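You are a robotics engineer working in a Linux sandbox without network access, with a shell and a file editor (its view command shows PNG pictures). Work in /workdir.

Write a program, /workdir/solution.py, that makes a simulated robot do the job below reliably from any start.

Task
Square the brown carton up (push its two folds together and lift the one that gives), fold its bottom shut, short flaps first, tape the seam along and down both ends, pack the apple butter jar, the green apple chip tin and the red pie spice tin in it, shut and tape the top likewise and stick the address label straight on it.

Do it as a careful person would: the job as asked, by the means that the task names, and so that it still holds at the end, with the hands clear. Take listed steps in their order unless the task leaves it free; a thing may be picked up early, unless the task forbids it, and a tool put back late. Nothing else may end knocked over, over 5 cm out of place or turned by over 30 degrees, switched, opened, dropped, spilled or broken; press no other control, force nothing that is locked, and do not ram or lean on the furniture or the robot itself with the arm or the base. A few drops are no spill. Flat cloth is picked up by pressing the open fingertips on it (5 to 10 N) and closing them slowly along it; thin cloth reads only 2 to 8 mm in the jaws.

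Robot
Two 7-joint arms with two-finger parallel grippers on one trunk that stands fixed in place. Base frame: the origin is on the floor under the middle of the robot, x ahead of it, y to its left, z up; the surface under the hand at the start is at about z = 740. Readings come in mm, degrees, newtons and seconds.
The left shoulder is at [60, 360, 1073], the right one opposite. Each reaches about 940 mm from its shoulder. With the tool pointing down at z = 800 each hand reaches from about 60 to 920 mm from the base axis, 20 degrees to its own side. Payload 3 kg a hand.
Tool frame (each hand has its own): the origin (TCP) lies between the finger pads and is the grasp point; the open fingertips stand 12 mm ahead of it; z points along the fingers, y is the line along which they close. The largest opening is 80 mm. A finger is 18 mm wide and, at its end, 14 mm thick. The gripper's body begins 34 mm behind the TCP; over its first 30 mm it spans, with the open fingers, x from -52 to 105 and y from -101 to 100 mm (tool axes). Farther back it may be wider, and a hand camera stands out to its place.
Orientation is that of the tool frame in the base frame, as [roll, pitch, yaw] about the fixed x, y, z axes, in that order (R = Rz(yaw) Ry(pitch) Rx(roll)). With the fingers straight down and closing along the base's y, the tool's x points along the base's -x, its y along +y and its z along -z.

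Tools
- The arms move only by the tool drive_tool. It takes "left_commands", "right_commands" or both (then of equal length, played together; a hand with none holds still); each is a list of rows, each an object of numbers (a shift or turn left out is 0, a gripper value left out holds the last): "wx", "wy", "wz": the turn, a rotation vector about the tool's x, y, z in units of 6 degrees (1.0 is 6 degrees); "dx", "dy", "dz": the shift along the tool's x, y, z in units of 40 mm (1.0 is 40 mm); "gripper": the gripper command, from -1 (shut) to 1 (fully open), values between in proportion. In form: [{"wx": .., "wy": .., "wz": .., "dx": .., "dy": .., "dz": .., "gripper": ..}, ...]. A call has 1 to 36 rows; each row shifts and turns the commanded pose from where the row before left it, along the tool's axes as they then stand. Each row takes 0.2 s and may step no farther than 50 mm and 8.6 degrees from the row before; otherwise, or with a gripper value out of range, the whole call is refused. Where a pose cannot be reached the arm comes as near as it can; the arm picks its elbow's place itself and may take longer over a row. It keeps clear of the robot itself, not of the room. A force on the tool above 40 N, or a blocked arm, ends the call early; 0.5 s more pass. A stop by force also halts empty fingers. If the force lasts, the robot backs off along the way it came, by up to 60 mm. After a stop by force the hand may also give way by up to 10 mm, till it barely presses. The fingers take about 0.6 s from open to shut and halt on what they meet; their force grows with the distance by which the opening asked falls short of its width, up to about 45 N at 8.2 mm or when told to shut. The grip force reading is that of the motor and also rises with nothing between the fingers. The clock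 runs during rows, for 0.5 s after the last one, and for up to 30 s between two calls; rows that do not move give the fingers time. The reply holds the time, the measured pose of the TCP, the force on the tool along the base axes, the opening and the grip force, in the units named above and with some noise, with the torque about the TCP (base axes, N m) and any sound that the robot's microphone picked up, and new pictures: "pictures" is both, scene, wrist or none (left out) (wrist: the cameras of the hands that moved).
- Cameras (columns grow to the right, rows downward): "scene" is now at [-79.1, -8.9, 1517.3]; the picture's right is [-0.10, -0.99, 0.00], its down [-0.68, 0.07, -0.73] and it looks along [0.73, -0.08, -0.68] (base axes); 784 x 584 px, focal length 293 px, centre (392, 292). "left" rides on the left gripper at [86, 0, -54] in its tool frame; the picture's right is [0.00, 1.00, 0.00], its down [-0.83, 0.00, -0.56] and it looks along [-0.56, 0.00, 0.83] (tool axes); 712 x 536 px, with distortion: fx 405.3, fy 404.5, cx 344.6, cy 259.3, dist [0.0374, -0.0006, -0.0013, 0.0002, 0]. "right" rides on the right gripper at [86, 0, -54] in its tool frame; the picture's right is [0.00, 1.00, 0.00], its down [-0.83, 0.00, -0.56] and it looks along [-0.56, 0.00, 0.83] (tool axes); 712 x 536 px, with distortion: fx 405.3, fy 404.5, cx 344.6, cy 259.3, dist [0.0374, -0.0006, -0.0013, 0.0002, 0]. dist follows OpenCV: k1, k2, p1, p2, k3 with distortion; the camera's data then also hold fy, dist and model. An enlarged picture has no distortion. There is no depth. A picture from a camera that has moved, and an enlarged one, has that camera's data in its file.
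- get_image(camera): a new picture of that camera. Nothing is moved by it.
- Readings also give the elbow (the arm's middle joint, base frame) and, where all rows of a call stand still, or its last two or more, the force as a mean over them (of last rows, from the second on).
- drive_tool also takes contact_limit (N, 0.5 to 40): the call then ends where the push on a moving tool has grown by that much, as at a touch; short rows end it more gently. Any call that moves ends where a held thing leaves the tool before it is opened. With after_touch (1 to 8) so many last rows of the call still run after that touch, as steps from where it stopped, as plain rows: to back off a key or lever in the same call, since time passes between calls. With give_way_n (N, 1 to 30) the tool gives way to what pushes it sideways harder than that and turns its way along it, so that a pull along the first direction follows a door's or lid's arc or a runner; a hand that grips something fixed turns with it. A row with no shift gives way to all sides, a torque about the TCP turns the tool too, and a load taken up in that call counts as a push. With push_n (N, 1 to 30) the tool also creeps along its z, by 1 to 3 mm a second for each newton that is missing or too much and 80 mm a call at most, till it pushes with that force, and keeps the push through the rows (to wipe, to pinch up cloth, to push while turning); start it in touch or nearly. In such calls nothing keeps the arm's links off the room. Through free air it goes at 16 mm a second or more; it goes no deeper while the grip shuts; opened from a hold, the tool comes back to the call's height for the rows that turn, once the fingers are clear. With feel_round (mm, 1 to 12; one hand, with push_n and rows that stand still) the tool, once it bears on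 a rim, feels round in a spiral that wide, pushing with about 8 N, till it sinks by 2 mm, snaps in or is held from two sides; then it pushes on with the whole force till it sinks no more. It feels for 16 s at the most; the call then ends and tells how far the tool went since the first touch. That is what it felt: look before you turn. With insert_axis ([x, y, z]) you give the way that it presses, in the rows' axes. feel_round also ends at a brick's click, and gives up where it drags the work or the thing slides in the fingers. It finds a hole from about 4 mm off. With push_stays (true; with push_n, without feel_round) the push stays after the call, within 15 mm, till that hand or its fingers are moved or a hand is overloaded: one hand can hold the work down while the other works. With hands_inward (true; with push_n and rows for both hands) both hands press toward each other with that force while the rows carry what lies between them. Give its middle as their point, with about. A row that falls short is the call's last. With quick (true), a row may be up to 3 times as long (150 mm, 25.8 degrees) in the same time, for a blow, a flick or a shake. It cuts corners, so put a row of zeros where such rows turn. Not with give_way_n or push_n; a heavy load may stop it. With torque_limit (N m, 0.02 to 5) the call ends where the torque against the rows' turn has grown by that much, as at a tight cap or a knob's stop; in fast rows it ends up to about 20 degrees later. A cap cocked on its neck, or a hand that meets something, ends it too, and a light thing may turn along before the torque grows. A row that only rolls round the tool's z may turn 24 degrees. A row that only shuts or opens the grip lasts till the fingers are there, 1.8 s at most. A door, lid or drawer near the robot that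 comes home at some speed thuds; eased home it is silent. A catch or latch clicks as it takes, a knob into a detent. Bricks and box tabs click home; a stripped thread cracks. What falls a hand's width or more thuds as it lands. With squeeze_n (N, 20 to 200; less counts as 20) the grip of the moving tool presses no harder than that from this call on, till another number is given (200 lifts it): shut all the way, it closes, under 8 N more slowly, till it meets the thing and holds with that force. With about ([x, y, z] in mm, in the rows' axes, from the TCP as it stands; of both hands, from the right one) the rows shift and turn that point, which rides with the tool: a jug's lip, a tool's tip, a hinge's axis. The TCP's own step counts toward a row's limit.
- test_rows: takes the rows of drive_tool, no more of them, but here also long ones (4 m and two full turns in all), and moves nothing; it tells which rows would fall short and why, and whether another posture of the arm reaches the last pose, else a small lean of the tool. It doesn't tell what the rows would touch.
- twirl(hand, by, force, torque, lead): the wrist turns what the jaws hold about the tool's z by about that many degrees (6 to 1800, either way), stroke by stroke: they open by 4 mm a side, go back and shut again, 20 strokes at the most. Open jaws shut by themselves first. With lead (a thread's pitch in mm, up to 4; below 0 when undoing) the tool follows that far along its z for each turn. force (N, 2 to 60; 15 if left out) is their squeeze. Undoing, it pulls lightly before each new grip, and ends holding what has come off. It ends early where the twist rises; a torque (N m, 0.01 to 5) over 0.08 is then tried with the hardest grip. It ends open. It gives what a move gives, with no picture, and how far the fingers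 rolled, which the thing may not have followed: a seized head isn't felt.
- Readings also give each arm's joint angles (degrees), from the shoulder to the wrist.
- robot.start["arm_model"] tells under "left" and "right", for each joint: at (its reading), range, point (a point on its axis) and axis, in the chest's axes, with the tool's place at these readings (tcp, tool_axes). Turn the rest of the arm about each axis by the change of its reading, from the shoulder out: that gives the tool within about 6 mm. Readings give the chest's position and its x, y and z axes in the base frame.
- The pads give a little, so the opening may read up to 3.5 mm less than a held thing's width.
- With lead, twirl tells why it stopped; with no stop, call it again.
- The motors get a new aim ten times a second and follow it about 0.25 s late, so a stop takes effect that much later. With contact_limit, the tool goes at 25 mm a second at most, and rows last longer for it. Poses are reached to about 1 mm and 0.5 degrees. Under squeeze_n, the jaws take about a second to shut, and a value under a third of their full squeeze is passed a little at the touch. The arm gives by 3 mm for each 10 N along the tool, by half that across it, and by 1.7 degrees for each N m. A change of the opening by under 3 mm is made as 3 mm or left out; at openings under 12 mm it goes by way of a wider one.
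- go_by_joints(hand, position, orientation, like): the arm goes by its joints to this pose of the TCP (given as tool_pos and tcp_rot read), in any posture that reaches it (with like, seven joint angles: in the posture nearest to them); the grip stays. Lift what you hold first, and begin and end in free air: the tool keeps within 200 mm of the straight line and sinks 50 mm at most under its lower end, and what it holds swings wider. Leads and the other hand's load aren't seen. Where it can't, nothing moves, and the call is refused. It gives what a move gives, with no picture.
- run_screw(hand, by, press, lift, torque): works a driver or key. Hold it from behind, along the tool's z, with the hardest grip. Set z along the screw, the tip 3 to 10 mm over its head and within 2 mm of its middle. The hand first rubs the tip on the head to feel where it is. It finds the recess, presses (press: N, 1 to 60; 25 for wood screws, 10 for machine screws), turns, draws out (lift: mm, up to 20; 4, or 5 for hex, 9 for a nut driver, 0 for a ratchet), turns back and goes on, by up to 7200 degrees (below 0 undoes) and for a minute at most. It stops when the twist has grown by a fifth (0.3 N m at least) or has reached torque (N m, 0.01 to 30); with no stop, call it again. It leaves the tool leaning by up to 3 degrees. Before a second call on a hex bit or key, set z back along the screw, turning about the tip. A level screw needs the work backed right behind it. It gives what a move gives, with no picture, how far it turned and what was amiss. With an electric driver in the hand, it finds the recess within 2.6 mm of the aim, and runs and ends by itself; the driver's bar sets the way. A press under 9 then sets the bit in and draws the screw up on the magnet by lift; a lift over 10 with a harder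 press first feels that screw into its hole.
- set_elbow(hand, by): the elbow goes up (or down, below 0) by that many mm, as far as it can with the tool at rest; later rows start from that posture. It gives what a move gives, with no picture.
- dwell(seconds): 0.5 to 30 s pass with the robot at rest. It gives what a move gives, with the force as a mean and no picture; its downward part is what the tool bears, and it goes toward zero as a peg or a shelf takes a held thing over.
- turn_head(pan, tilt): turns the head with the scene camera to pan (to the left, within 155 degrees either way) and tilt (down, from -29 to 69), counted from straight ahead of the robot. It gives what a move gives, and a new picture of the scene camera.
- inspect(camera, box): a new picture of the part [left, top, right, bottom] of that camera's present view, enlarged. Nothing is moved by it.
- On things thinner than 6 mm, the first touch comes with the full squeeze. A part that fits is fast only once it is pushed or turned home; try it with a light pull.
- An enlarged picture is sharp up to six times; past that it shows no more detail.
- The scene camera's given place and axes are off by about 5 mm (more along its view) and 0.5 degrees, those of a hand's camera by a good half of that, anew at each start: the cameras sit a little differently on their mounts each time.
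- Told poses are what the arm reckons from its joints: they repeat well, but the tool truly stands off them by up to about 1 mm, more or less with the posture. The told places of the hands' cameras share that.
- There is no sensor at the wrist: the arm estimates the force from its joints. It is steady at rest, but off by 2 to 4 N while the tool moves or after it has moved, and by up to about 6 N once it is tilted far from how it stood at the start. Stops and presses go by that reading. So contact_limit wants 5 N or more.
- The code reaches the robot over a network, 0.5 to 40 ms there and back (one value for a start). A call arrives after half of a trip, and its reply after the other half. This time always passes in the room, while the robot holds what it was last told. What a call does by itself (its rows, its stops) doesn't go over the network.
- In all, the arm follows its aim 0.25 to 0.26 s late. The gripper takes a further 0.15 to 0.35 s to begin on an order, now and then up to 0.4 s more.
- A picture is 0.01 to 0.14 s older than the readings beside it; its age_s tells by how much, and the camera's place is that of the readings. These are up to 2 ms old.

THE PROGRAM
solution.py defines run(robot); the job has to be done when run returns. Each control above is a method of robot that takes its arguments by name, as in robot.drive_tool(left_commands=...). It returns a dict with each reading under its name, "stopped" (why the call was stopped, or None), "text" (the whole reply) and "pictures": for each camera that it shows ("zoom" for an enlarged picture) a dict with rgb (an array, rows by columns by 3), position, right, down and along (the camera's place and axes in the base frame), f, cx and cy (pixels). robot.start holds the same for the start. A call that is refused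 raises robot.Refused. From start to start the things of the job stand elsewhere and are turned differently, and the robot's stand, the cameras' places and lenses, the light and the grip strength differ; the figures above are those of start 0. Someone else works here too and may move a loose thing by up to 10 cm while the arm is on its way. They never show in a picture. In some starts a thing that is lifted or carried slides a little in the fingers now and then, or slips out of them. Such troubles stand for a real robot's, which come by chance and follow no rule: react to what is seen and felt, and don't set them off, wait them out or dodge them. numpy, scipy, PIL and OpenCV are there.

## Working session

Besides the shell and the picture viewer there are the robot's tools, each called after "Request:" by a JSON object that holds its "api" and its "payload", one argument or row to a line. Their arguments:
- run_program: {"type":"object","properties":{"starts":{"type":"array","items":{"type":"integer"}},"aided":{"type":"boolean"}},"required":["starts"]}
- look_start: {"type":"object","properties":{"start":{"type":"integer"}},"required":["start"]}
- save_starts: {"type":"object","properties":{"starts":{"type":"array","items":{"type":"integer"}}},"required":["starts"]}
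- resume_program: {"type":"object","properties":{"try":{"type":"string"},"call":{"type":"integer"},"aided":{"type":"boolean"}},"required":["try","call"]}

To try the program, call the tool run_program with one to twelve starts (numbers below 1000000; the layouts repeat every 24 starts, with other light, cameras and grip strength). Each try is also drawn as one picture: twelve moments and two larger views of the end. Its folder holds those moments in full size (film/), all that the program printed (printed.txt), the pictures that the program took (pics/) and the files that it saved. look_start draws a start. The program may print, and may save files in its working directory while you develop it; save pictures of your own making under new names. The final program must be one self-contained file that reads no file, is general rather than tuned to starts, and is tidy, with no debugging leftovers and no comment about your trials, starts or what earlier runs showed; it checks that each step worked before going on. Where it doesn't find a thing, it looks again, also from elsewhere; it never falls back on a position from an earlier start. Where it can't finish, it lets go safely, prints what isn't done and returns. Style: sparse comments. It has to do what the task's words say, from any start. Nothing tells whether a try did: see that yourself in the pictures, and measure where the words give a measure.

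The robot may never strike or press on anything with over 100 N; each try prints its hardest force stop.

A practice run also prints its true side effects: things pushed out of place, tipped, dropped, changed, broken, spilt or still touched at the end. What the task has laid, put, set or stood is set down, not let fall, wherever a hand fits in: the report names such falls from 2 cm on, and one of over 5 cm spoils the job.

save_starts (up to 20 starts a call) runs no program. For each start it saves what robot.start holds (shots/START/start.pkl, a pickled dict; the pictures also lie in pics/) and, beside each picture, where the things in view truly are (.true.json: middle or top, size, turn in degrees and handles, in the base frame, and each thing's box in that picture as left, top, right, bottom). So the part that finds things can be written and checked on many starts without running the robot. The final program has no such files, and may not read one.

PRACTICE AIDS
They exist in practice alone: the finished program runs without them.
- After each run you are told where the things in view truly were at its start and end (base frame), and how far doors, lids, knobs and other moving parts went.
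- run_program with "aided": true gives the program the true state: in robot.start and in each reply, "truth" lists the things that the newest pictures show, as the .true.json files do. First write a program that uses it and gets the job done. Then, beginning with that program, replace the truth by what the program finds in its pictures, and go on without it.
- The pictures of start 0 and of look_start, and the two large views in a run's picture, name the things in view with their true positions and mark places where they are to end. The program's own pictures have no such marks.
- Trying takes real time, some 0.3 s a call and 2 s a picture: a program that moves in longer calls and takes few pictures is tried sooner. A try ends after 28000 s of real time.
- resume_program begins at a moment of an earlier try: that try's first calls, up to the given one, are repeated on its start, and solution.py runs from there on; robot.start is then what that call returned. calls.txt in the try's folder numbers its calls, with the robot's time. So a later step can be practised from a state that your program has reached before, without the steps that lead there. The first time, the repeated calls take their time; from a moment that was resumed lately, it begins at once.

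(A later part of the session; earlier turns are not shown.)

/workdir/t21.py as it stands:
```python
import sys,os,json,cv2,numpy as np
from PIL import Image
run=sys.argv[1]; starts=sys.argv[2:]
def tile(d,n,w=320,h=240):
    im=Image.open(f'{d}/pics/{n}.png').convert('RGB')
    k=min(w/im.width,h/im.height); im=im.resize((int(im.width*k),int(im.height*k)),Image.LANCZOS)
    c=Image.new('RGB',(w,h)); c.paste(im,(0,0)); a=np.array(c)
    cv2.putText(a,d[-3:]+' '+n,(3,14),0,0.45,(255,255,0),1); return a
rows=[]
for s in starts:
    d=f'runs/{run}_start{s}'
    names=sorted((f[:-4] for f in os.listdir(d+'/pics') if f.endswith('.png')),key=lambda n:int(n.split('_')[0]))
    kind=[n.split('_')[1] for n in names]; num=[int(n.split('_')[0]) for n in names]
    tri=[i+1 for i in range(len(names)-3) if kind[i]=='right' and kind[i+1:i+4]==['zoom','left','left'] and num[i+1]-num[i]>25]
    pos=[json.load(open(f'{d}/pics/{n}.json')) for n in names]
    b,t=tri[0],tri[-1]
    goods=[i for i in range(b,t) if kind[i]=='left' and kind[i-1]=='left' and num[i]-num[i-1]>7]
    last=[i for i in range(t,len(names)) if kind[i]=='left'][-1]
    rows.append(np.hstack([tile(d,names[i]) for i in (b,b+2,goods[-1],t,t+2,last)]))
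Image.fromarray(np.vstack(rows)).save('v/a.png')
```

View /workdir/v/a.png

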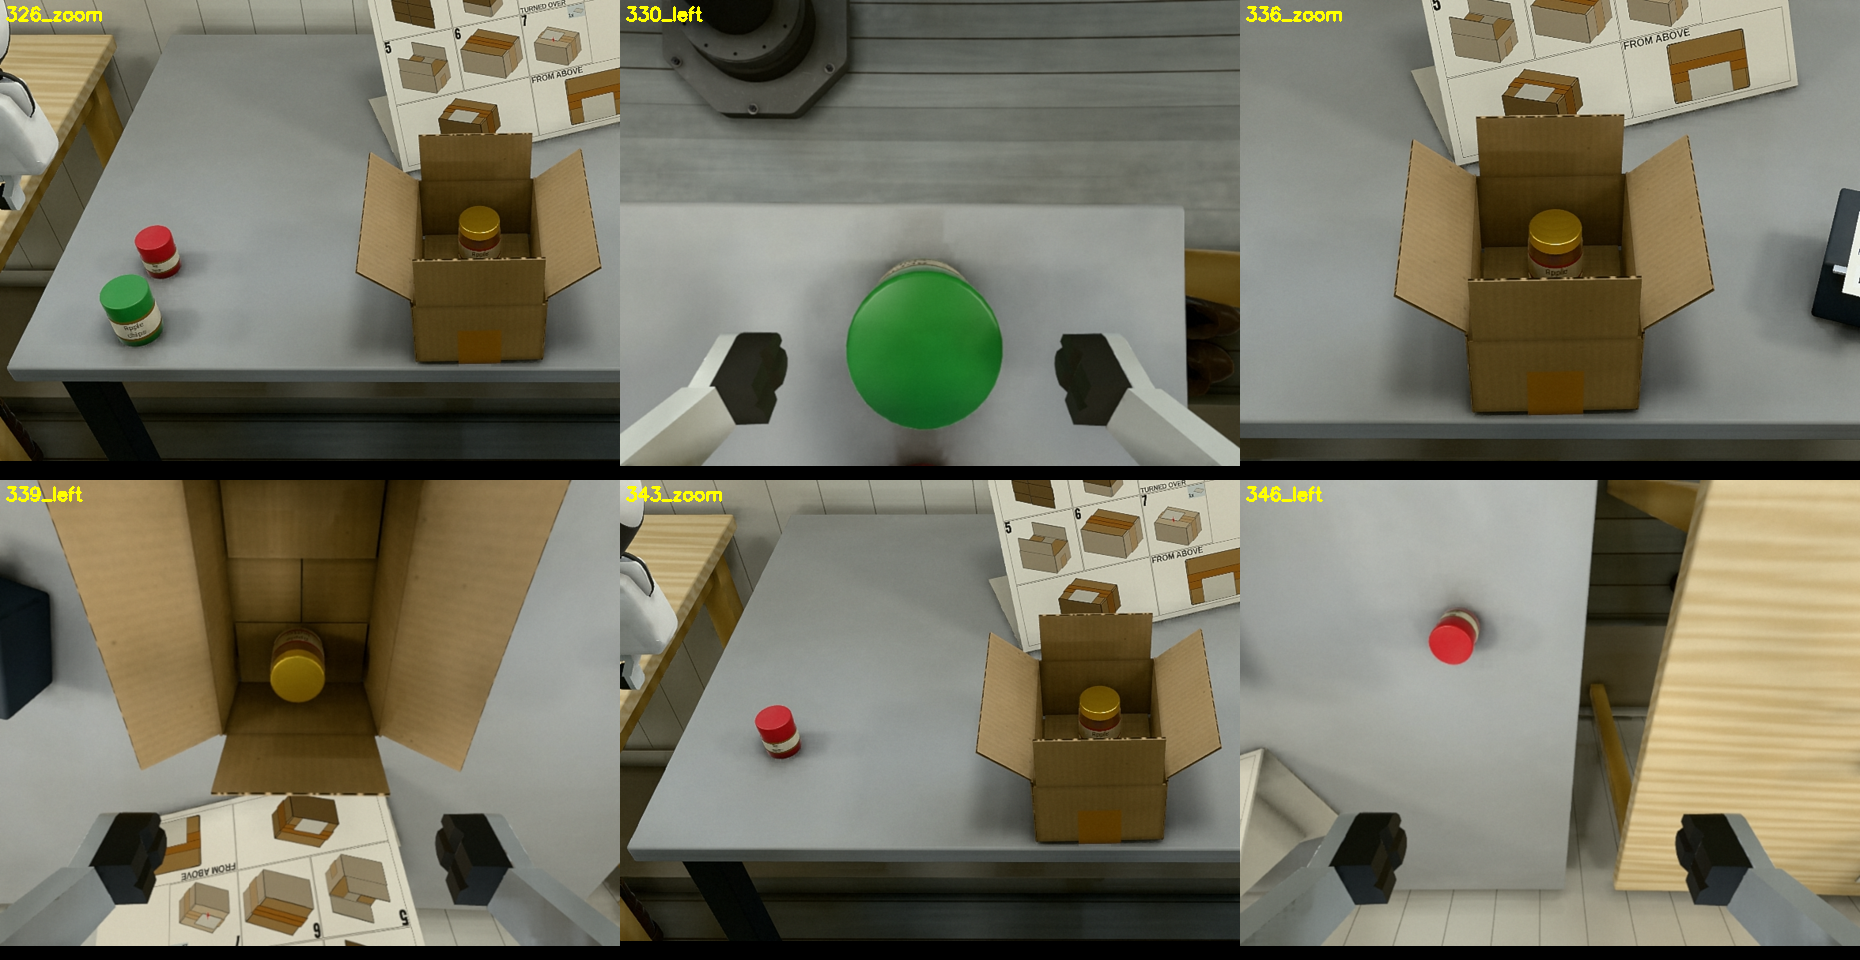

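View /workdir/runs/098_start185/film.png

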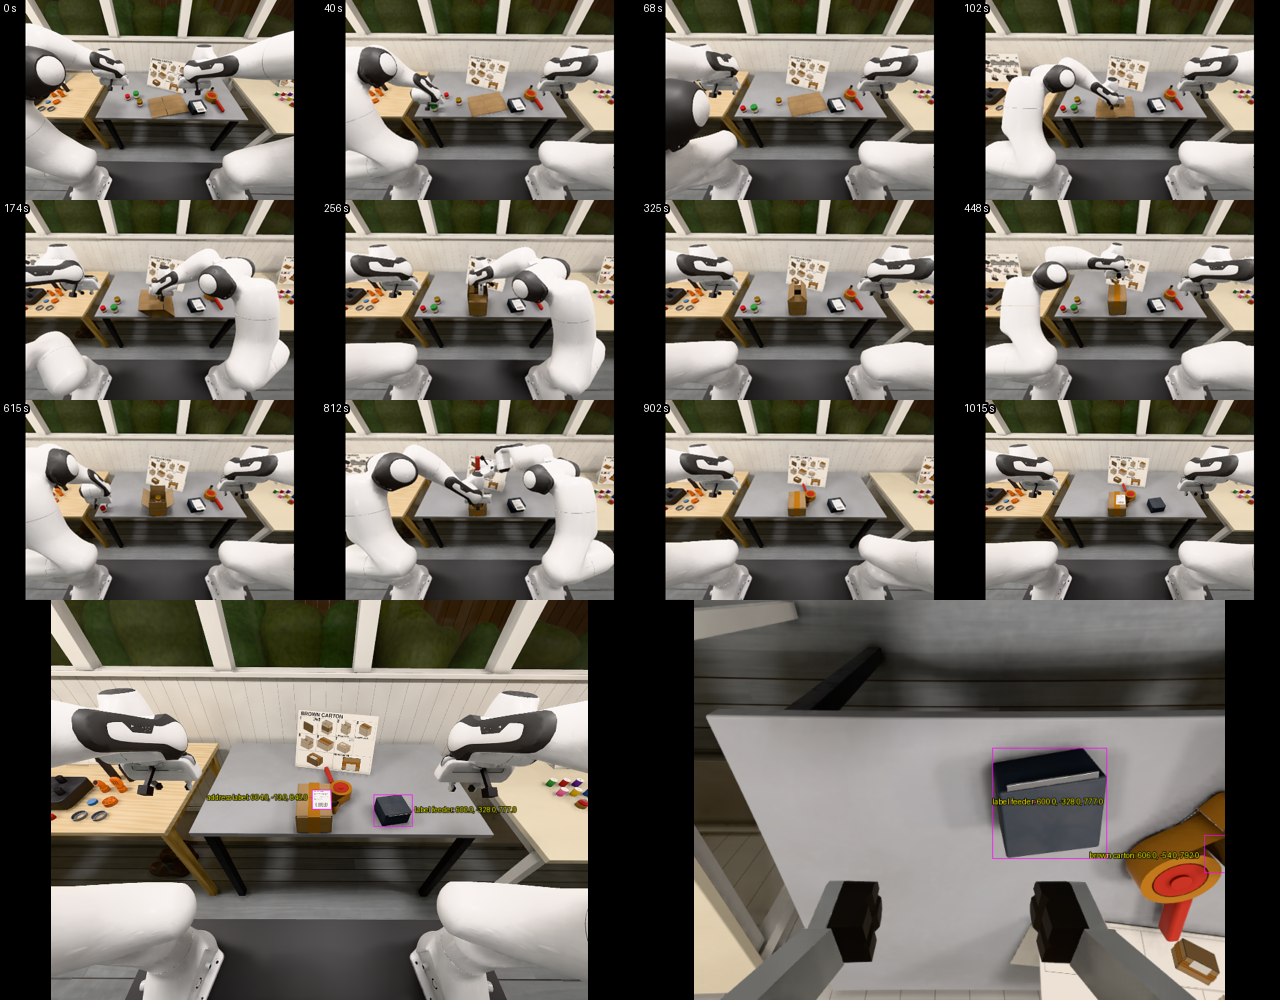

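```bash
cd /workdir
for s in 178 186 188 184; do echo == $s; ls runs/098_start$s/pics | grep png | sed 's/.png//; s/_zoom/z/; s/_left/L/; s/_right/R/' | tr '\n' ' '; echo; done; sed -n '72,112p' runs/098_start183/calls.txt | tr '\n' ';'; cat src/g_square.py
```

```text
== 178
000L 000R 000_scene 002_scene 003z 005L 008L 012R 014R 017z 018z 019z 020z 021z 022z 023z 024z 028L 038z 039z 040z 043L 055z 056z 057z 061L 071z 072z 073z 074z 083z 110z 111z 123z 124z 127L 136z 138L 148z 150L 162z 164L 172z 175L 177z 179L 181z 183R 225z 227L 231L 235z 237L 239z 241L 254z 256L 258z 260L 272z 274L 277z 278z 280L 285z 286z 287z 288z 289z 292L 303L 306z 307z 308z 311L 322L 324z 325z 328L 335z 337L 339L 341z 344L 355L 358z 362z 363z 365L 374z 376L 385z 387L 397z 399L 407z 409L 411z 413L 415z 417R 457z 459L 463L 466z 468L 470z 472R 478R 483R 491z 493L 509z 511L 513z 515R 
== 186
000L 000R 000_scene 002_scene 003z 005L 008L 012R 014R 017z 018z 019z 020z 021z 022z 023z 024z 028L 038z 039z 040z 043L 055z 056z 057z 061L 071z 072z 073z 074z 083z 109z 110z 121z 122z 125L 136z 138L 148z 150L 162z 164L 172z 174L 176z 179L 181z 183R 229z 231L 235L 238z 241L 243z 245L 258z 260L 262z 264L 276z 278L 280z 281z 283L 289z 290z 291z 292z 293z 296L 307L 309z 310z 311z 314L 325L 327z 328z 331L 337z 339L 341L 344z 347L 353z 355L 357L 360z 363L 371z 373L 375L 377z 389z 392L 398z 400L 402L 404z 407L 418L 421z 425z 426z 429L 437z 439L 448z 450L 460z 463L 470z 472L 474z 476L 478z 480R 521z 523L 528L 531z 533L 535z 537R 544L 548L 557z 559L 574z 576L 578z 580R 
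== 188
000L 000R 000_scene 002_scene 003z 005L 008L 012R 014R 017z 018z 019z 020z 021z 022z 023z 024z 028L 038z 039z 040z 044L 057z 058z 059z 062L 073z 074z 075z 076z 085z 094z 120z 121z 133z 134z 137L 146z 148L 158z 160L 172z 174L 182z 184L 186z 189L 191z 193R 237z 240L 244L 247z 249L 251z 254L 267z 269L 271z 273L 285z 287L 289z 290z 292L 298z 299z 300z 301z 302z 305L 316L 318z 319z 320z 323L 333L 336z 337z 340L 347z 349L 351L 353z 356L 367L 370z 374z 375z 378L 386z 388L 397z 399L 410z 412L 419z 421L 423z 425L 427z 429R 437z 439R 480z 482L 486L 489z 491L 493z 495R 502R 506R 514z 516L 532z 534L 536z 538R 
== 184
000L 000R 000_scene 002_scene 003z 005L 008L 012R 014R 017z 018z 019z 020z 021z 022z 023z 024z 028L 041z 042z 043z 046L 057z 058z 059z 063L 073z 074z 075z 076z 085z 103z 104z 130z 131z 143z 144z 147L 156z 158L 167z 170L 181z 183L 191z 193L 196z 198L 200z 202R 210z 212R 254z 256L 261L 264z 266L 268z 270L 283z 285L 287z 289L 301z 303L 305z 306z 309L 314z 315z 316z 317z 318z 321L 332L 335z 336z 337z 340L 351L 354z 355z 358L 369L 372z 376z 377z 379L 388z 390L 398z 400L 411z 413L 421z 423L 425z 427L 429z 431R 474z 476L 480L 484z 486L 488z 490R 497L 501L 510z 512L 527z 529L 531z 533R 541z 
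72 119.3 s drive_tool;73 120.9 s drive_tool;74 122.4 s drive_tool;75 126.4 s drive_tool;76 126.4 s inspect;77 129.8 s drive_tool;78 131.2 s drive_tool;79 133.3 s drive_tool;80 135.2 s drive_tool;81 136.8 s drive_tool;82 138.3 s drive_tool;83 139.6 s drive_tool;84 142.6 s drive_tool;85 144.6 s drive_tool;86 146.3 s drive_tool;87 148.1 s drive_tool;88 152.4 s drive_tool;89 155.7 s drive_tool;90 155.8 s inspect;91 158.9 s drive_tool;92 160.3 s drive_tool;93 162.5 s drive_tool;94 164.0 s drive_tool;95 170.8 s drive_tool;96 172.9 s drive_tool;97 174.9 s drive_tool;98 178.6 s drive_tool;99 180.1 s drive_tool;100 183.1 s drive_tool;101 185.2 s drive_tool;102 213.7 s dwell;103 218.3 s drive_tool;104 221.4 s drive_tool;105 226.7 s go_by_joints;106 226.7 s inspect;107 227.0 s inspect;108 230.3 s go_by_joints;109 231.8 s drive_tool;110 233.2 s drive_tool;111 235.3 s drive_tool;112 241.8 s drive_tool;

# ---------------------------------------------------------------- squaring the carton up

def slide_carton(job):
    """Draws the flat carton, with two fingertips on it, to where both hands get at its folds."""
    def fingers(place, turn):
        return pose(level(place, TABLE + 25), down(180 + turn))

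    arms = job.arms
    for _ in range(6):
        job.locate_flat_carton()
        goal = job.site.flat
        turn = np.clip(wrap(goal[2] - job.box[2]), -110, 110)
        if apart(job.box, goal) < 12 and abs(turn) < 5:
            return
        T = fingers(job.box, -turn / 2)
        hand = 'left' if leeway('left', T, shifted(T, 120 * Z)) > 10 else 'right'
        if leeway(hand, fingers(goal, turn / 2)) < 10:
            goal = V(goal[0], 0)
        arms.go(hand, [shifted(T, 120 * Z), shifted(T, 12 * Z)], jaws=80)
        arms.go(hand, shifted(T, -3 * Z), step=4)
        arms.go(hand, [], wait=4, push_n=12)
        arms.sync(hand)
        T = arms.aimed[hand]
        way = [T] * 3 + [pose(V(T[0, 3], goal[1], T[2, 3]), T[:3, :3]), pose(level(goal, T[2, 3]), down(180 + turn / 2))]
        arms.go(hand, way, step=12, turn=4, push_n=12)
        arms.sync(hand)
        arms.go(hand, shifted(arms.aimed[hand], 120 * Z), wait=2)
        arms.sync(hand)
        job.box = V(*goal[:2], job.box[2] + turn)
    raise Trouble('the flat carton does not follow the fingers')


class Folds:
    """Hand poses at the lying carton: u runs along the wall on the table, from its middle to the right."""
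    LEFT_TIP, OPENING = V(-9, 0, TIP), 36
    # Each leg: the corner's angle, the fingers' preload, the left end's rise and the left hand's lean.
    LEGS = np.array([(30, 4, 0, 0), (40, 2, 0, 0), (48, 1, 0, 0), (54, 1, 2, 14), (62, 1, 4, 27), (72, 0, 7, 38),
                     (80, 0, 7, 40), (88, 0, 7, 40)])

    def __init__(self, arms, place, corner):
        self.arms, self.corner, self.right = arms, corner, heading(place[2])
        self.ahead = np.cross(Z, self.right)
        self.origin = level(place) - 70 * cos(corner) * self.right
        self.ends = V(-240, 97) + 140 * cos(corner) + 2 * sin(corner)  # where the folds would be if it were flat

    def left_at(self, u, z, lean=0):
        R = aim(rot(self.ahead, -lean) @ -Z, -self.right)
        return pose(self.origin + u * self.right + z * Z - R @ self.LEFT_TIP, R)

    def right_tip(self, finger):
        return V(0, finger * self.OPENING / 2, TIP)

    def right_at(self, u, z, lean=20, finger=-1):
        R = aim(rot(self.ahead, lean) @ -Z, -self.ahead)
        return pose(self.origin + u * self.right + z * Z - R @ self.right_tip(finger), R)

    def hands(self, legs, up=0):
        left, right = self.ends
        return ([self.left_at(left + 140 * (1 - cos(corner)) - 4 * sin(corner) + 200 * (1 - cos(rise)) + preload,
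                              1.5 + 200 * sin(rise) + up, lean) for corner, preload, rise, lean in legs],
                [self.right_at(right - preload, 140 * sin(corner) + 1 + up) for corner, preload, _, _ in legs])

    def where(self, hand, tip):
        p = carry(self.arms.pose(hand), tip) - self.origin
        return p @ self.right, p[2]

    def tips(self):
        return V(self.where('left', self.LEFT_TIP)[0], self.where('right', self.right_tip(-1))[0])

    def squeeze(self):
        return (self.arms.force('right') - self.arms.force('left')) @ self.right / 2


def break_open(job, height):
    """Pushes the flat carton's folds together, the right one at that height, and lifts that one."""
    arms = job.arms
    folds = Folds(arms, job.box, 2)

    def beside(inward, up=0):
        return folds.left_at(inward - 114, 1.5 + up), folds.right_at(254 - inward, height + up)

    arms.move(folds.left_at(-114, 130), folds.right_at(254, 130), jaws={'left': 45, 'right': folds.OPENING})
    arms.move(folds.left_at(-114, 35), folds.right_at(254, 40), step=30)
    if arms.move(*beside(0, 3.5), step=8, wait=2, contact_limit=12):
        raise Trouble('a finger struck the flat carton')
    idle, inward = folds.squeeze(), 12
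    while True:
        arms.move(*beside(inward), step=3, wait=2)
        if folds.squeeze() - idle > 29:
            break
        inward += min(8, (32 - folds.squeeze() + idle) * 0.42)
        if inward > 42:
            arms.move(*beside(0), step=5)
            raise Trouble('the folds do not push back')
    folds.ends = folds.tips()
    give = (np.ptp(folds.ends) - 368) / 2 + inward
    arms.move(*folds.hands([(6, give, 0, 0), (10, give, 0, 0), (14, give * 0.8, 0, 0), (20, give * 0.45, 0, 0)]), step=5, wait=1)
    if np.ptp(folds.ends) - np.ptp(folds.tips()) < 4.2:
        arms.move(*[[near, far] for near, far in zip(beside(14), beside(0))], step=5)
        raise Trouble('the fold does not give')
    return folds


def take_folds(job, corner):
    """Sets the hands to a carton that is already partly open."""
    arms = job.arms
    folds = Folds(arms, job.box, corner)
    lean = np.interp(corner, folds.LEGS[:, 0], folds.LEGS[:, 3])
    clear = [(corner, -14, 0, lean)]
    arms.move(*folds.hands(clear, 130), jaws={'left': 45, 'right': folds.OPENING})
    arms.move(*folds.hands(clear, 35), step=30)
    if arms.move(*folds.hands(clear, 3.5), step=8, wait=2, contact_limit=12):
        raise Trouble('a finger struck the carton')
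    arms.move(*folds.hands([(corner, 2, 0, lean)]), step=4)
    return folds


def raise_walls(arms, folds):
    """Brings the folds together until the walls stand; the right hand then keeps the carton from springing back."""
    legs = [(corner, preload, min(rise, (corner - folds.corner) / 3), lean)
            for corner, preload, rise, lean in folds.LEGS if corner > folds.corner]
    arms.move(*folds.hands(legs), step=7, turn=4)
    T = arms.aimed['right']
    arms.go('right', [T] * 4 + [shifted(T, -15 * folds.right)], step=4, push_n=17, push_stays=True)
    T = arms.aimed['left']
    arms.go('left', [shifted(T, -15 * folds.right), shifted(T, 20 * Z - 45 * folds.right)], step=8)
    arms.go('left', [shifted(T, 130 * Z - 110 * folds.right), HOME['left']])


def overbend(job, folds, seconds):
    """Leans the walls well past upright and holds them there, since card springs back."""
    arms, tip = job.arms, folds.right_tip(1)
    arms.go('right', shifted(arms.aimed['right'], -25 * folds.right), step=5, push_n=14)
    foot = folds.where('right', tip)[0] - 140 * cos(104)

    def on_corner(corner, dz, lean=4):
        return folds.right_at(foot + 140 * cos(corner), 140 * sin(corner) + dz, lean, 1)

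    arms.go('right', [on_corner(110, 5, 14), on_corner(117, 4, 8), on_corner(125, 4), on_corner(133, 4)], step=7)
    arms.go('right', [], wait=8, push_n=9, push_stays=True)
    arms.call('dwell', seconds=seconds)
    u, z = folds.where('right', tip)
    foot, dz = u - 140 * cos(135), z - 140 * sin(135)
    arms.go('right', [on_corner(corner, dz - 2) for corner in (128, 120, 112, 105, 97, 90)] + [on_corner(90, dz + 12)], step=7)
    arms.go('right', [on_corner(90, dz + 90), HOME['right']], wait=2)
    arms.sync()
    job.box = V(*(folds.origin + (foot - 100) * folds.right)[:2], job.box[2])


def locate_lying(job):
    (corner,), _ = job.locate_box('lying', lambda p: lying_carton(p[:3], p[3]), [(90,), (65,), (40,), (12,)], (20,))
    return corner


def square_up(job):
    corner = locate_lying(job) if job.squeezed else 0
    if corner < 7:
        slide_carton(job)
        job.squeezed = True
    if corner < 82:
        folds = break_open(job, next(job.fold_heights)) if corner < 7 else take_folds(job, corner)
        raise_walls(job.arms, folds)
        overbend(job, folds, 28)
        corner = locate_lying(job)
    if abs(corner - 90) > 8:
        raise Trouble(f'the carton stands at {corner:.0f} degrees, not square')


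def hang_by_flap(job, hinge, way):
    """Pinches a level flap whose hinge lies along `way` from the hand, lifts the carton and lets it hang."""
    arms = job.arms
    R = aim(cos(20) * way - sin(20) * Z, np.cross(Z, way))
    T = pose(hinge - 47 * R[:, 2], R)
    arms.swing('left', shifted(T, 130 * Z - 110 * R[:, 2]), wrist_over('left', T)[1])
    arms.go('left', [shifted(T, 50 * Z - 80 * R[:, 2]), shifted(T, -55 * R[:, 2])], jaws=78)
    arms.go('left', T, step=15)
    if not 1 < arms.grip('left', 0, wait=3) < 7:
        raise Trouble('the fingers missed the flap')
    return T


def stand_bottom_up(job):
    arms, work = job.arms, job.site.work
    corner = locate_lying(job)
    right = heading(job.box[2])
    ahead = np.cross(Z, right)
    T = hang_by_flap(job, level(job.box, TABLE + 145) + 70 * cos(corner) * right - LONG_HINGE * ahead, ahead)
    hanging = pose(level(job.box, TABLE + 290), down(90))
    U = pose(level(work, TABLE + 223) + HALF_WIDTH * heading(work[2] + 90), down(work[2] + 180))
    arms.go('left', [shifted(T, 50 * Z), between(shifted(T, 130 * Z), hanging, 0.5), hanging, shifted(U, 45 * Z)], step=25, turn=6)
    arms.go('left', U, step=8, wait=2)
    arms.grip('left', 30)
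    arms.go('left', shifted(U, 60 * Z), step=15)
    job.box = work.copy()
    locate_standing(job, OPEN)
```

```bash
cd /workdir; cat src/b_things.py; cat src/e_sight.py
```

```text
# ---------------------------------------------------------------- the things

HALF_LENGTH, HALF_WIDTH, CARD = 101.7, 71.7, 3.4
LONG_HINGE, SHORT_HINGE, FLAP = 51.0, 47.3, 70.3
FAR, LEFT, NEAR, RIGHT = range(4)
OPEN, SPREAD, SPRUNG, SHUT = V(0, 0, 0, 0), V(0, -48, 0, -48), V(85, 41, 85, 41), V(90, 90, 90, 90)
LABEL_Z = TABLE + 75

# along: its place on the carton's length; tilt: how the hand leans to keep off the short flaps
Good = namedtuple('Good', 'name colour body_colour radius height lid_radius lid_height along tilt')
GOODS = (Good('apple butter jar', 'gold', 'warm', 26, 66, 24.5, 13, 64, -19),
         Good('green apple chip tin', 'green', 'green', 27, 70, 27, 24, -55, 35),
         Good('red pie spice tin', 'red', 'red', 22, 55, 22, 22, 5, 3))
OPEN_CARTON = namedtuple('Obstacle', 'radius height')(140, 175)


def carton(corner=90, plus=OPEN, minus=OPEN):
    """Walls and flaps as slabs about the carton's middle: x along the long walls, z through the tube.

    corner is the angle between the walls. plus and minus give how far the flaps at either end of z
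    are folded in, for the walls at +x, +y, -x and -y.
    """
    slant = 70 * heading(corner)
    corners = [100 * X - slant, 100 * X + slant, -100 * X + slant, -100 * X - slant]
    slabs = []
    for i in range(4):
        a, b = corners[i], corners[(i + 1) % 4]
        along, half = unit(b - a), np.linalg.norm(b - a) / 2
        out = np.cross(along, Z)
        middle = (a + b) / 2 + out * CARD / 2
        hinge = LONG_HINGE if i % 2 else SHORT_HINGE
        skin = (-CARD / 2, CARD / 2)
        slabs.append(middle + block((-half, half), skin, (-hinge, hinge)) @ np.array([along, out, Z]))
        for up, folded in ((Z, plus[i]), (-Z, minus[i])):
            axes = np.array([along, cos(folded) * out + sin(folded) * up, cos(folded) * up - sin(folded) * out])
            slabs.append(middle + hinge * up + block((3 - half, half - 3), skin, (0, FLAP)) @ axes)
    return slabs


def placed(T, solids):
    return [carry(T, solid) for solid in solids]


def lying_carton(place, corner):
    """On a long wall; place gives the tube's middle and the way from the left fold to the right one."""
    return placed(standing(place, TABLE + CARD + 70 * sin(corner)) @ pose(R=rot(X, 90)), carton(corner))


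def flat_carton(place):
    return lying_carton(place, 2)


def standing_carton(place, flaps, corner, bottom_up):
    """Bottom up, it stands on its open top flaps; else on its shut bottom."""
    z = TABLE + LONG_HINGE + (FLAP if bottom_up else CARD / 2)
    return placed(standing(place, z), carton(corner, flaps, OPEN if bottom_up else SHUT))


def carton_on_end(place, flaps):
    """Standing on a short wall, its shut bottom ahead."""
    return placed(standing(place, TABLE + HALF_LENGTH + CARD / 2) @ pose(R=rot(Y, 90)), carton(90, SHUT, flaps))


def lid(good, place):
    return [drum(place, good.lid_radius, (TABLE + good.height - good.lid_height, TABLE + good.height - 0.5))]


def fallen_frame(good, place):
    """place gives the middle of a good that lies on its side, and the way from its lid to its foot."""
    return standing(place, TABLE + good.radius) @ pose(good.height / 2 * X, rot(Y, -90))


def fallen_good(good, place):
    """Its parts on either side of the paper band."""
    top = drum((0, 0), good.lid_radius, (0.6 * good.height, good.height - 0.5))
    return placed(fallen_frame(good, place), [top, drum((0, 0), good.radius, (1, 13))])


def gun_frame(place):
    """x runs from the handle to the roller, y to the side of the roll."""
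    return standing(place, TABLE + 29)


def gun_red_parts(place):
    handle = np.vstack([block((-150.5, -18.5), (-24.6, -12.2), (-14, 10)), block((-146.5, -22.5), (-28.6, -8.2), (-14, 10)),
                        block((-146.5, -22.5), (-24.6, -12.2), (-18, 14))])
    return placed(gun_frame(place), [handle, drum((37.1, 9), 37.6, (24,))])


def label_sheet(place):
    return placed(standing(place, LABEL_Z), [block((-57, 57), (-38, 38), (0,))])


def feeder(label):
    return placed(standing(label), [block((-34, 86), (-59, 59), (0, LABEL_Z - TABLE))])


# ---------------------------------------------------------------- looking

def camera_over(point, height, back, azimuth=180):
    """A hand pose whose camera is that far above the table and looks at the point from that azimuth."""
    return pose(level(point, TABLE + height - 54) + (back - 86) * heading(azimuth), down(azimuth))


class Eyes:
    def __init__(self, arms):
        self.arms = arms
        self.lenses = {'scene': Lens(6, 0.6), 'left': Lens(3, 0.35), 'right': Lens(3, 0.35)}
        self.wide = self.table = None

    def look(self, camera):
        return View(self.arms.robot.get_image(camera=camera)['pictures'][camera], self.lenses[camera])

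    def zoom(self, points):
        """An enlarged picture from the head that takes in these points."""
        uv = self.wide.project(points)
        size = self.wide.size
        half = size * np.clip((np.ptp(uv, axis=0) / size).max(), 1 / 6, 1) / 2
        middle = np.clip((uv.min(0) + uv.max(0)) / 2, half, size - half)
        reply = self.arms.robot.inspect(camera='scene', box=[*(middle - half).tolist(), *(middle + half).tolist()])
        return View(reply['pictures']['zoom'], self.lenses['scene'])

    def zoom_at(self, point, radius, height=0):
        return self.zoom(level(point) + block((-radius, radius), (-radius, radius), (0, height)))

    def zoom_across(self, right, left):
        return self.zoom(block((self.table.front - 20, self.table.front + 560), (right, left), (TABLE,)))

    def look_over(self, hand, point, height, back, azimuth=180):
        self.arms.go(hand, camera_over(point, height, back, azimuth), jaws=80, wait=2)
        return self.look(hand)

    def survey(self):
        """Finds the table and the flat carton, and uses the carton to true up all three cameras."""
        for pan, tilt in ((0, 45), (0, 52), (8, 40)):
            reply = self.arms.call('turn_head', pan=pan, tilt=tilt)
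            self.wide = View(reply['pictures']['scene'], self.lenses['scene'])
            self.table = find_table(self.wide)
            place = find_flat_carton(self.wide, self.table)
            if place is not None:
                break
        else:
            raise Trouble('the flat carton is not to be seen')
        views = [self.zoom_at(place, 210)]
        around = Plan((self.table.front + 10, place[0] + 200), (place[1] - 350, place[1] + 350), TABLE, 8).points
        for hand, side in (('left', 105), ('right', 255)):
            views += [self.look_over(hand, place, 360, 200, azimuth) for azimuth in (180, side)]
            views[-2].learn_grey(around.reshape(-1, 3))
            self.arms.home(hand)
        lenses = list(self.lenses.values())
        place, share = fit(flat_carton, place, views, 'card', (28, 14, 6, 3, 3, 3), lenses, slack=3)
        if share < 0.7:
            for lens in lenses:
                lens.error = np.zeros(6)
            raise Trouble('the cameras do not agree on where the carton lies')
        self.table = find_table(self.wide)
        return place

    def search(self, name, finder, hand):
        """Looks for a thing with the head, and then from above with that hand."""
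        table, side = self.table, 1 if hand == 'left' else -1
        self.arms.home()
        halves = [(-150, table.left), (table.left - 1300, 0)][::side]
        for half in halves:
            place = finder(self.zoom_across(*half), table)
            if place is not None:
                return place
        for y in (500, 250, 0):
            place = finder(self.look_over(hand, (min(table.front + 230, 760), side * y), 380, 230), table)
            if place is not None:
                self.arms.home(hand)
                return place
        raise Trouble(f'the {name} is not to be seen')
```

```bash
cd /workdir; cat src/a_math.py src/c_eyes.py
```

```text
"""Squares up a flat carton, tapes its bottom, packs it, tapes its top and labels it.

Lengths are in mm, angles in degrees, forces in N, all in the robot's base frame.
"""
import contextlib
import itertools
import math
import re
from collections import Counter, namedtuple
from functools import partial

import cv2
import numpy as np
from scipy.spatial.transform import Rotation

X, Y, Z = np.eye(3)
HANDS = ('left', 'right')
TABLE = 740.0


class Trouble(Exception):
    """A step that did not work."""


class OutOfReach(Trouble):
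    """A move that the arm could not make."""


# ---------------------------------------------------------------- geometry

def V(*values):
    return np.array(values, float)


def sin(degrees):
    return math.sin(math.radians(degrees))


def cos(degrees):
    return math.cos(math.radians(degrees))


def wrap(degrees, period=360):
    return (degrees + period / 2) % period - period / 2


def unit(v):
    return v / np.linalg.norm(v, axis=-1, keepdims=True)


def heading(azimuth):
    return V(cos(azimuth), sin(azimuth), 0)


def azimuth_of(v):
    return math.degrees(math.atan2(v[1], v[0]))


def level(p, z=TABLE):
    return V(p[0], p[1], z)


def apart(p, q):
    return math.hypot(p[0] - q[0], p[1] - q[1])


def rot(axis, degrees):
    return Rotation.from_rotvec(unit(axis) * math.radians(degrees)).as_matrix()


def pose(p=(0, 0, 0), R=np.eye(3)):
    T = np.eye(4)
    T[:3, :3], T[:3, 3] = R, p
    return T


def inverse(T):
    return pose(-T[:3, :3].T @ T[:3, 3], T[:3, :3].T)


def carry(T, points):
    return np.asarray(points, float) @ T[:3, :3].T + T[:3, 3]


def shifted(T, d):
    return pose(T[:3, 3] + d, T[:3, :3])


def turned(T, point, axis, degrees):
    R = rot(axis, degrees)
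    return pose(point + R @ (T[:3, 3] - point), R @ T[:3, :3])


def aim(z, x):
    """Tool axes with the fingers along z and the camera's side as near to x as can be."""
    z = unit(z)
    x = unit(x - (x @ z) * z)
    return np.column_stack([x, np.cross(z, x), z])


def down(azimuth):
    return aim(-Z, heading(azimuth))


def gap(A, B):
    turn = Rotation.from_matrix(A[:3, :3].T @ B[:3, :3]).magnitude()
    return np.linalg.norm(A[:3, 3] - B[:3, 3]), math.degrees(turn)


def between(A, B, t):
    w = Rotation.from_matrix(A[:3, :3].T @ B[:3, :3]).as_rotvec()
    return pose(A[:3, 3] + t * (B[:3, 3] - A[:3, 3]), A[:3, :3] @ Rotation.from_rotvec(w * t).as_matrix())


def standing(place, z=TABLE):
    """The frame of a thing at place = (x, y, azimuth)."""
    return pose(level(place, z), rot(Z, place[2]))


def block(xs, ys, zs):
    return np.array([(x, y, z) for x in xs for y in ys for z in zs], float)


def drum(centre, radius, zs):
    return np.array([level(centre, z) + radius * heading(a) for z in zs for a in range(0, 360, 12)])


# ---------------------------------------------------------------- pictures

class Lens:
    """What is learnt about a camera: the table's colour in it and the error of its told place."""

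    def __init__(self, mm, degrees):
        self.grey = V(150, 150, 150)
        self.error = np.zeros(6)
        self.doubt = V(mm, mm, mm, degrees, degrees, degrees)


class View:
    def __init__(self, picture, lens):
        self.lens, self.f, self.centre = lens, picture['f'], V(picture['cx'], picture['cy'])
        rgb = np.ascontiguousarray(picture['rgb'], np.uint8)
        if picture.get('dist') is not None:
            def matrix(fy):
                return np.array([[self.f, 0, picture['cx']], [0, fy, picture['cy']], [0, 0, 1]], float)
            rgb = cv2.undistort(rgb, matrix(picture['fy']), V(*picture['dist']), None, matrix(self.f))
        self.rgb = cv2.GaussianBlur(rgb.astype(np.float32), (0, 0), 0.7)
        self.size = V(rgb.shape[1], rgb.shape[0])
        axes = np.column_stack([picture['right'], picture['down'], picture['along']])
        self.told = pose(picture['position'], Rotation.from_matrix(axes).as_matrix())

    def frame(self):
        error = self.lens.error
        return self.told @ pose(error[:3], Rotation.from_rotvec(error[3:], degrees=True).as_matrix())

    def project(self, points):
        p = carry(inverse(self.frame()), points)
        return self.centre + self.f * p[..., :2] / np.maximum(p[..., 2:], 1)

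    def shows(self, uv, border=0):
        return ((uv >= border) & (uv <= self.size - 1 - border)).all(-1)

    def pixels_per_mm(self, point):
        return self.f / np.linalg.norm(point - self.told[:3, 3])

    def tone(self, colour):
        """How much each pixel is of that colour, from 0 to 1."""
        r, g, b = np.moveaxis(self.rgb / self.lens.grey.astype(np.float32), -1, 0)
        total = r + g + b + 0.4

        def ramp(value, low, high):
            return np.clip((value - low) / (high - low), 0, 1)

        warm = (r - b) / total
        if colour == 'warm':
            return ramp(warm, 0.06, 0.14)
        if colour == 'card':
            return ramp(warm, 0.04, 0.15) * ramp((g - b) / total, 0.01, 0.05)
        # A lid's sheen adds white, which lowers its colour's share of the total but hardly its amount.
        if colour == 'gold':
            yellow = np.minimum(r, g) - b
            return np.maximum(ramp(yellow / total, 0.13, 0.21), ramp(yellow, 0.32, 0.44)) * ramp(g / (r + 0.01), 0.66, 0.74)
        if colour == 'green':
            return ramp((g - np.maximum(r, b)) / np.minimum(total, 2), 0.03, 0.15)
        if colour == 'red':
            return np.maximum(ramp((r - 1.6 * np.maximum(g, b)) / total, 0.03, 0.2), ramp(r - g - abs(g - b), 0.25, 0.5))
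        if colour == 'white':
            return ramp(np.minimum(r, np.minimum(g, b)), 0.3, 1.8)
        if colour == 'paper':
            return ramp(warm, 0.02, 0.04) * ramp(warm, 0.13, 0.11) * ramp(g, 0.85, 1.0)
        if colour == 'dark':
            return ramp(g, 0.6, 0.5) * ramp(warm, 0.015, -0.015)
        return ramp(abs(warm), 0.06, 0.04) * ramp(g, 0.72, 0.8)

    def learn_grey(self, points):
        """Takes the commonest colour at these points for the table's."""
        uv = self.project(points)
        colours = sample(self.rgb, uv[self.shows(uv, 4)][None])[0] + 1
        casts = colours / colours.sum(1, keepdims=True)
        plain = np.linalg.norm(casts - 1 / 3, axis=1) < 0.07
        near = np.linalg.norm(casts - np.median(casts[plain], axis=0), axis=1) < 0.015
        self.lens.grey = np.median(colours[near], axis=0)


def sample(image, uv):
    uv = uv.astype(np.float32)
    return cv2.remap(image, uv[..., 0], uv[..., 1], cv2.INTER_LINEAR, borderValue=0)


class Plan:
    """A level grid of points, for seeing a picture from straight above."""

    def __init__(self, xs, ys, z, cell=2):
        self.xs, self.ys, self.cell = np.arange(*xs, cell), np.arange(*ys, cell), cell
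        self.points = block(self.xs, self.ys, (z,)).reshape(len(self.xs), len(self.ys), 3)

    def tone(self, view, colour):
        return sample(view.tone(colour), view.project(self.points))

    def blobs(self, mask, least, opening=6, closing=0):
        """The points of each patch of at least that area, largest first."""
        mask = mask.astype(np.uint8)
        for operation, mm in ((cv2.MORPH_CLOSE, closing), (cv2.MORPH_OPEN, opening)):
            mask = cv2.morphologyEx(mask, operation, np.ones((int(mm / self.cell) | 1,) * 2, np.uint8))
        _, labels, stats, _ = cv2.connectedComponentsWithStats(mask, connectivity=4)
        areas = stats[1:, cv2.CC_STAT_AREA] * self.cell ** 2
        return [self.points[labels == i + 1][:, :2] for i in np.argsort(-areas) if areas[i] >= least]


def rectangle(points):
    """Middle, azimuth of the long side, length and width of the least rectangle round the points."""
    middle, (a, b), azimuth = cv2.minAreaRect(points.astype(np.float32))
    return V(*middle), azimuth + (90 if b > a else 0), max(a, b), min(a, b)


def silhouette(view, solids):
    cover = np.zeros(view.rgb.shape[:2], np.uint8)
    for solid in solids:
        hull = cv2.convexHull(np.clip(view.project(solid), -2e3, 4e3).astype(np.float32))
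        cv2.fillConvexPoly(cover, np.round(hull * 16).astype(np.int32), 1, shift=4)
    return cover


class Outline:
    """Points on the outline of convex solids, each matched to the picture's nearest falling edge."""

    def __init__(self, view, tone, solids, reach):
        self.view, corners = view, np.vstack(solids)
        self.scale = view.pixels_per_mm(corners.mean(0))
        uv = view.project(corners)
        spacing = max(3, np.ptp(uv, axis=0).sum() / 150)
        rows, first = [], 0
        for solid in solids:
            hull = first + cv2.convexHull(uv[first:first + len(solid)].astype(np.float32), returnPoints=False)[:, 0]
            for i, j in zip(hull, np.roll(hull, -1)):
                n = min(200, int(np.linalg.norm(uv[j] - uv[i]) / spacing + 0.7))
                rows += [(i, j, (k + 0.5) / n) for k in range(n)]
            first += len(solid)
        rows = np.array(rows).reshape(-1, 3)
        self.i, self.j, self.t = rows[:, 0].astype(int), rows[:, 1].astype(int), rows[:, 2:]
        self.normal = unit(uv[self.j] - uv[self.i])[:, ::-1] * V(1, -1)
        here = self.points(corners)
        beyond = here[:, None] + V(2, 2 + 4 * self.scale)[:, None] * self.normal[:, None]
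        keep = view.shows(here, 8) & ~sample(silhouette(view, solids), beyond).any(1)
        self.count = max(keep.sum(), 1)
        offsets = np.arange(-reach * self.scale - 2, reach * self.scale + 2.1, 0.5)
        profile = sample(tone, here[:, None] + offsets[:, None] * self.normal[:, None])
        fall, offsets = np.maximum(profile[:, :-6] - profile[:, 6:], 0), offsets[3:-3]
        peak = (fall * (1 - 0.4 * abs(offsets) / offsets[-1])).argmax(1)
        strength = fall[np.arange(len(fall)), peak]
        weight = np.maximum(fall - strength[:, None] / 2, 0) * (abs(offsets - offsets[peak, None]) < 3.1) + 1e-9
        self.edge = here + ((weight @ offsets) / weight.sum(1))[:, None] * self.normal
        self.keep = keep & (strength > 0.25 * np.ptp(np.percentile(profile, (5, 95))) + 0.04) & view.shows(self.edge, 6)

    def points(self, corners):
        return self.view.project(corners[self.i] * (1 - self.t) + corners[self.j] * self.t)

    def misfit(self, corners):
        return ((self.points(corners) - self.edge) * self.normal).sum(1)[self.keep] / self.scale


def fit(shape, start, views, colour, reaches=(14, 6, 3, 2), lenses=(), doubt=30, slack=1.2):
    """Fits the parameters of shape, and the errors of the given lenses, to its outline in the views.

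    Returns the parameters and the share of the outline that matches within slack mm, in the worst view.
    """
    n, tones = len(start), [view.tone(colour) for view in views]
    prior = np.concatenate([start, np.zeros(6 * len(lenses))])
    doubts = np.concatenate([np.broadcast_to(doubt, n)] + [lens.doubt for lens in lenses])
    p = np.concatenate([start] + [lens.error for lens in lenses])

    def corners(q):
        for k, lens in enumerate(lenses):
            lens.error = q[n + 6 * k:n + 6 * k + 6]
        return np.vstack(shape(q[:n]))

    def misfit(q):
        points = corners(q)
        return np.concatenate([outline.misfit(points) for outline in outlines])

    for reach in reaches:
        outlines = [Outline(view, tone, shape(p[:n]), reach) for view, tone in zip(views, tones)]
        r = misfit(p)
        J = np.column_stack([(misfit(p + 0.05 * axis) - r) / 0.05 for axis in np.eye(len(p))])
        step = np.zeros(len(p))
        for width in np.geomspace(reach, reach / 4, 5):
            weighted = J.T * (0.4 / (1 + ((r + J @ step) / width) ** 2))
            step = np.linalg.solve(weighted @ J + np.diag(doubts ** -2.0), -weighted @ r - (p - prior) / doubts ** 2)
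        p = p + step
        points = corners(p)
    return p[:n], min((abs(o.misfit(points)) < slack + 0.7 / o.scale).sum() / o.count for o in outlines)


def best_fit(shape, starts, view, colour, least, **options):
    fits = [fit(shape, start, [view], colour, **options) for start in starts]
    place, share = max(fits, key=lambda f: f[1], default=(None, 0))
    return place if share >= least else None


def share_of(view, colour, points):
    return float(sample(view.tone(colour), view.project(points)[None]).mean())


# ---------------------------------------------------------------- finding things

Table = namedtuple('Table', 'front left leaflet')


def find_table(view):
    view.learn_grey(Plan((560, 800), (-560, 480), TABLE, 8).points.reshape(-1, 3))
    plan = Plan((200, 1150), (-700, 900), TABLE, 4)
    bare = plan.tone(view, 'table') > 0.5
    under = (bare[:, abs(plan.ys) < 400].mean(1) < 0.06) & (plan.xs < 640)
    front = plan.xs[under].max(initial=plan.xs[0]) + 8
    strip = bare[(plan.xs > max(front + 10, 400)) & (plan.xs < 740)].mean(0) > 0.3
    off = np.convolve(strip, np.ones(20), 'full')[19:] == 0
    left = plan.ys[np.argmax(off & (plan.ys > 350))] - 4
    behind = (plan.points[..., 0] > front + 250) & (plan.points[..., 0] < front + 620) & (abs(plan.points[..., 1]) < 450)
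    sheets = plan.blobs((plan.tone(view, 'paper') > 0.5) & behind, 8000, 20, 12)
    leaflet = cv2.convexHull(sheets[0].astype(np.float32))[:, 0] if sheets else None
    return Table(front, left, leaflet)


def table_plan(table, z):
    return Plan((table.front - 70, table.front + 600), (table.left - 1320, table.left + 10), z)


def find_flat_carton(view, table):
    """The slots between the upper layer's flaps lie nearer to the left fold, which tells the ends apart."""
    def slots(place):
        across = [*range(-110, -60, 3), *range(60, 110, 3)]
        points = carry(standing(place, TABLE + 12), block(range(-44, -15), across, (0,))).reshape(29, -1, 3)
        shades = sample(view.rgb[..., 0], view.project(points)).mean(1)
        return 1 - shades.min() / (np.median(shades) + 1)

    plan = table_plan(table, TABLE + 9)
    card = (plan.tone(view, 'card') > 0.5) & (plan.points[..., 0] > table.front - 15)
    for blob in plan.blobs(card, 45000, 30, 10)[:2]:
        middle, azimuth, _, _ = rectangle(blob)
        starts = [V(*middle, wrap(azimuth + turn)) for turn in (0, 90, 180, 270)]
        fits = [fit(flat_carton, start, [view], 'card', (25, 14, 6, 3, 2)) for start in starts]
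        place, share = max(fits, key=lambda f: min(f[1], 0.5) + slots(f[0]))
        if share > 0.4 and slots(place) > 0.07:
            return place
    return None


def find_good(view, table, good, gun):
    """Its place (x, y) if it stands, or (x, y, azimuth) if it has fallen over."""
    def patches(z, least, opening):
        plan = table_plan(table, TABLE + z)
        middles = [blob.mean(0) for blob in plan.blobs(plan.tone(view, good.colour) > 0.5, least, opening)]
        return [p for p in middles if apart(p, gun) > 170][:5]

    def band(T, z, colour):
        facing = azimuth_of(carry(inverse(T), view.told[:3, 3]))
        return share_of(view, colour, carry(T, [good.radius * heading(facing + a) + z * Z for a in range(-40, 41, 10)]))

    def banded(place):
        T, depth = fallen_frame(good, place), good.lid_height - 4.5
        lid_first = band(T, good.height - depth, good.colour) > band(T, depth, good.colour) + 0.3
        return lid_first and band(T, 8, good.body_colour) > band(T, 24, good.body_colour) + 0.2

    upright = best_fit(partial(lid, good), patches(good.height - 8, 900, 14), view, good.colour, 0.6, slack=1.8)
    if upright is not None and band(pose(level(upright)), 8, good.body_colour) > 0.3:
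        return upright
    starts = [V(*p + 20 * heading(a)[:2], a) for p in patches(good.radius + 10, 200, 6)[:3] for a in range(0, 360, 30)]
    fits = [fit(partial(fallen_good, good), start, [view], good.body_colour, (20, 12, 6, 3, 2)) for start in starts]
    place, share = max((f for f in fits if banded(f[0])), key=lambda f: f[1], default=(None, 0))
    return place if share > (0.5 if upright is None else 0.7) else upright


def find_gun(view, table):
    plan = table_plan(table, TABLE + 50)
    blobs = plan.blobs(plan.tone(view, 'red') > 0.5, 1500, 8)[:6]
    starts = []
    for hub in blobs:
        for handle in blobs:
            way = hub.mean(0) - handle.mean(0)
            if 100 < np.linalg.norm(way) < 165 and rectangle(handle)[2] > 100:
                azimuth = azimuth_of(way) + wrap(rectangle(handle)[1] - azimuth_of(way), 180)
                starts.append(V(*(hub.mean(0) - (rot(Z, azimuth) @ V(37, 9, 0))[:2]), azimuth))
    return best_fit(gun_red_parts, starts, view, 'red', 0.6)


def find_label(view, table):
    """The label's middle and the azimuth from its free end to the end that lies on the feeder."""
    def on_feeder(place):
        return view.tone('dark')[silhouette(view, feeder(place)) > silhouette(view, label_sheet(place))].mean()

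    plan = table_plan(table, LABEL_Z)
    dark, white = plan.tone(view, 'dark') > 0.5, plan.tone(view, 'white')
    for blob in plan.blobs(dark & (plan.points[..., 0] > table.front + 5), 3000, 8, 6)[:4]:
        hull = cv2.convexHull(blob.astype(np.float32))
        if cv2.contourArea(hull) > 35000:
            continue
        near = np.linalg.norm(plan.points[..., :2] - hull[:, 0].mean(0), axis=-1) < 130
        for sheet in plan.blobs(near & (white > 0.85 * np.percentile(white[near], 95)), 4000, 10, 14)[:1]:
            middle, azimuth, _, _ = rectangle(sheet)
            place = best_fit(label_sheet, [V(*middle, azimuth)], view, 'white', 0.6, reaches=(5, 3, 2))
            if place is not None:
                return max((V(*place[:2], wrap(place[2] + turn)) for turn in (0, 180)), key=on_feeder)
    return None
```

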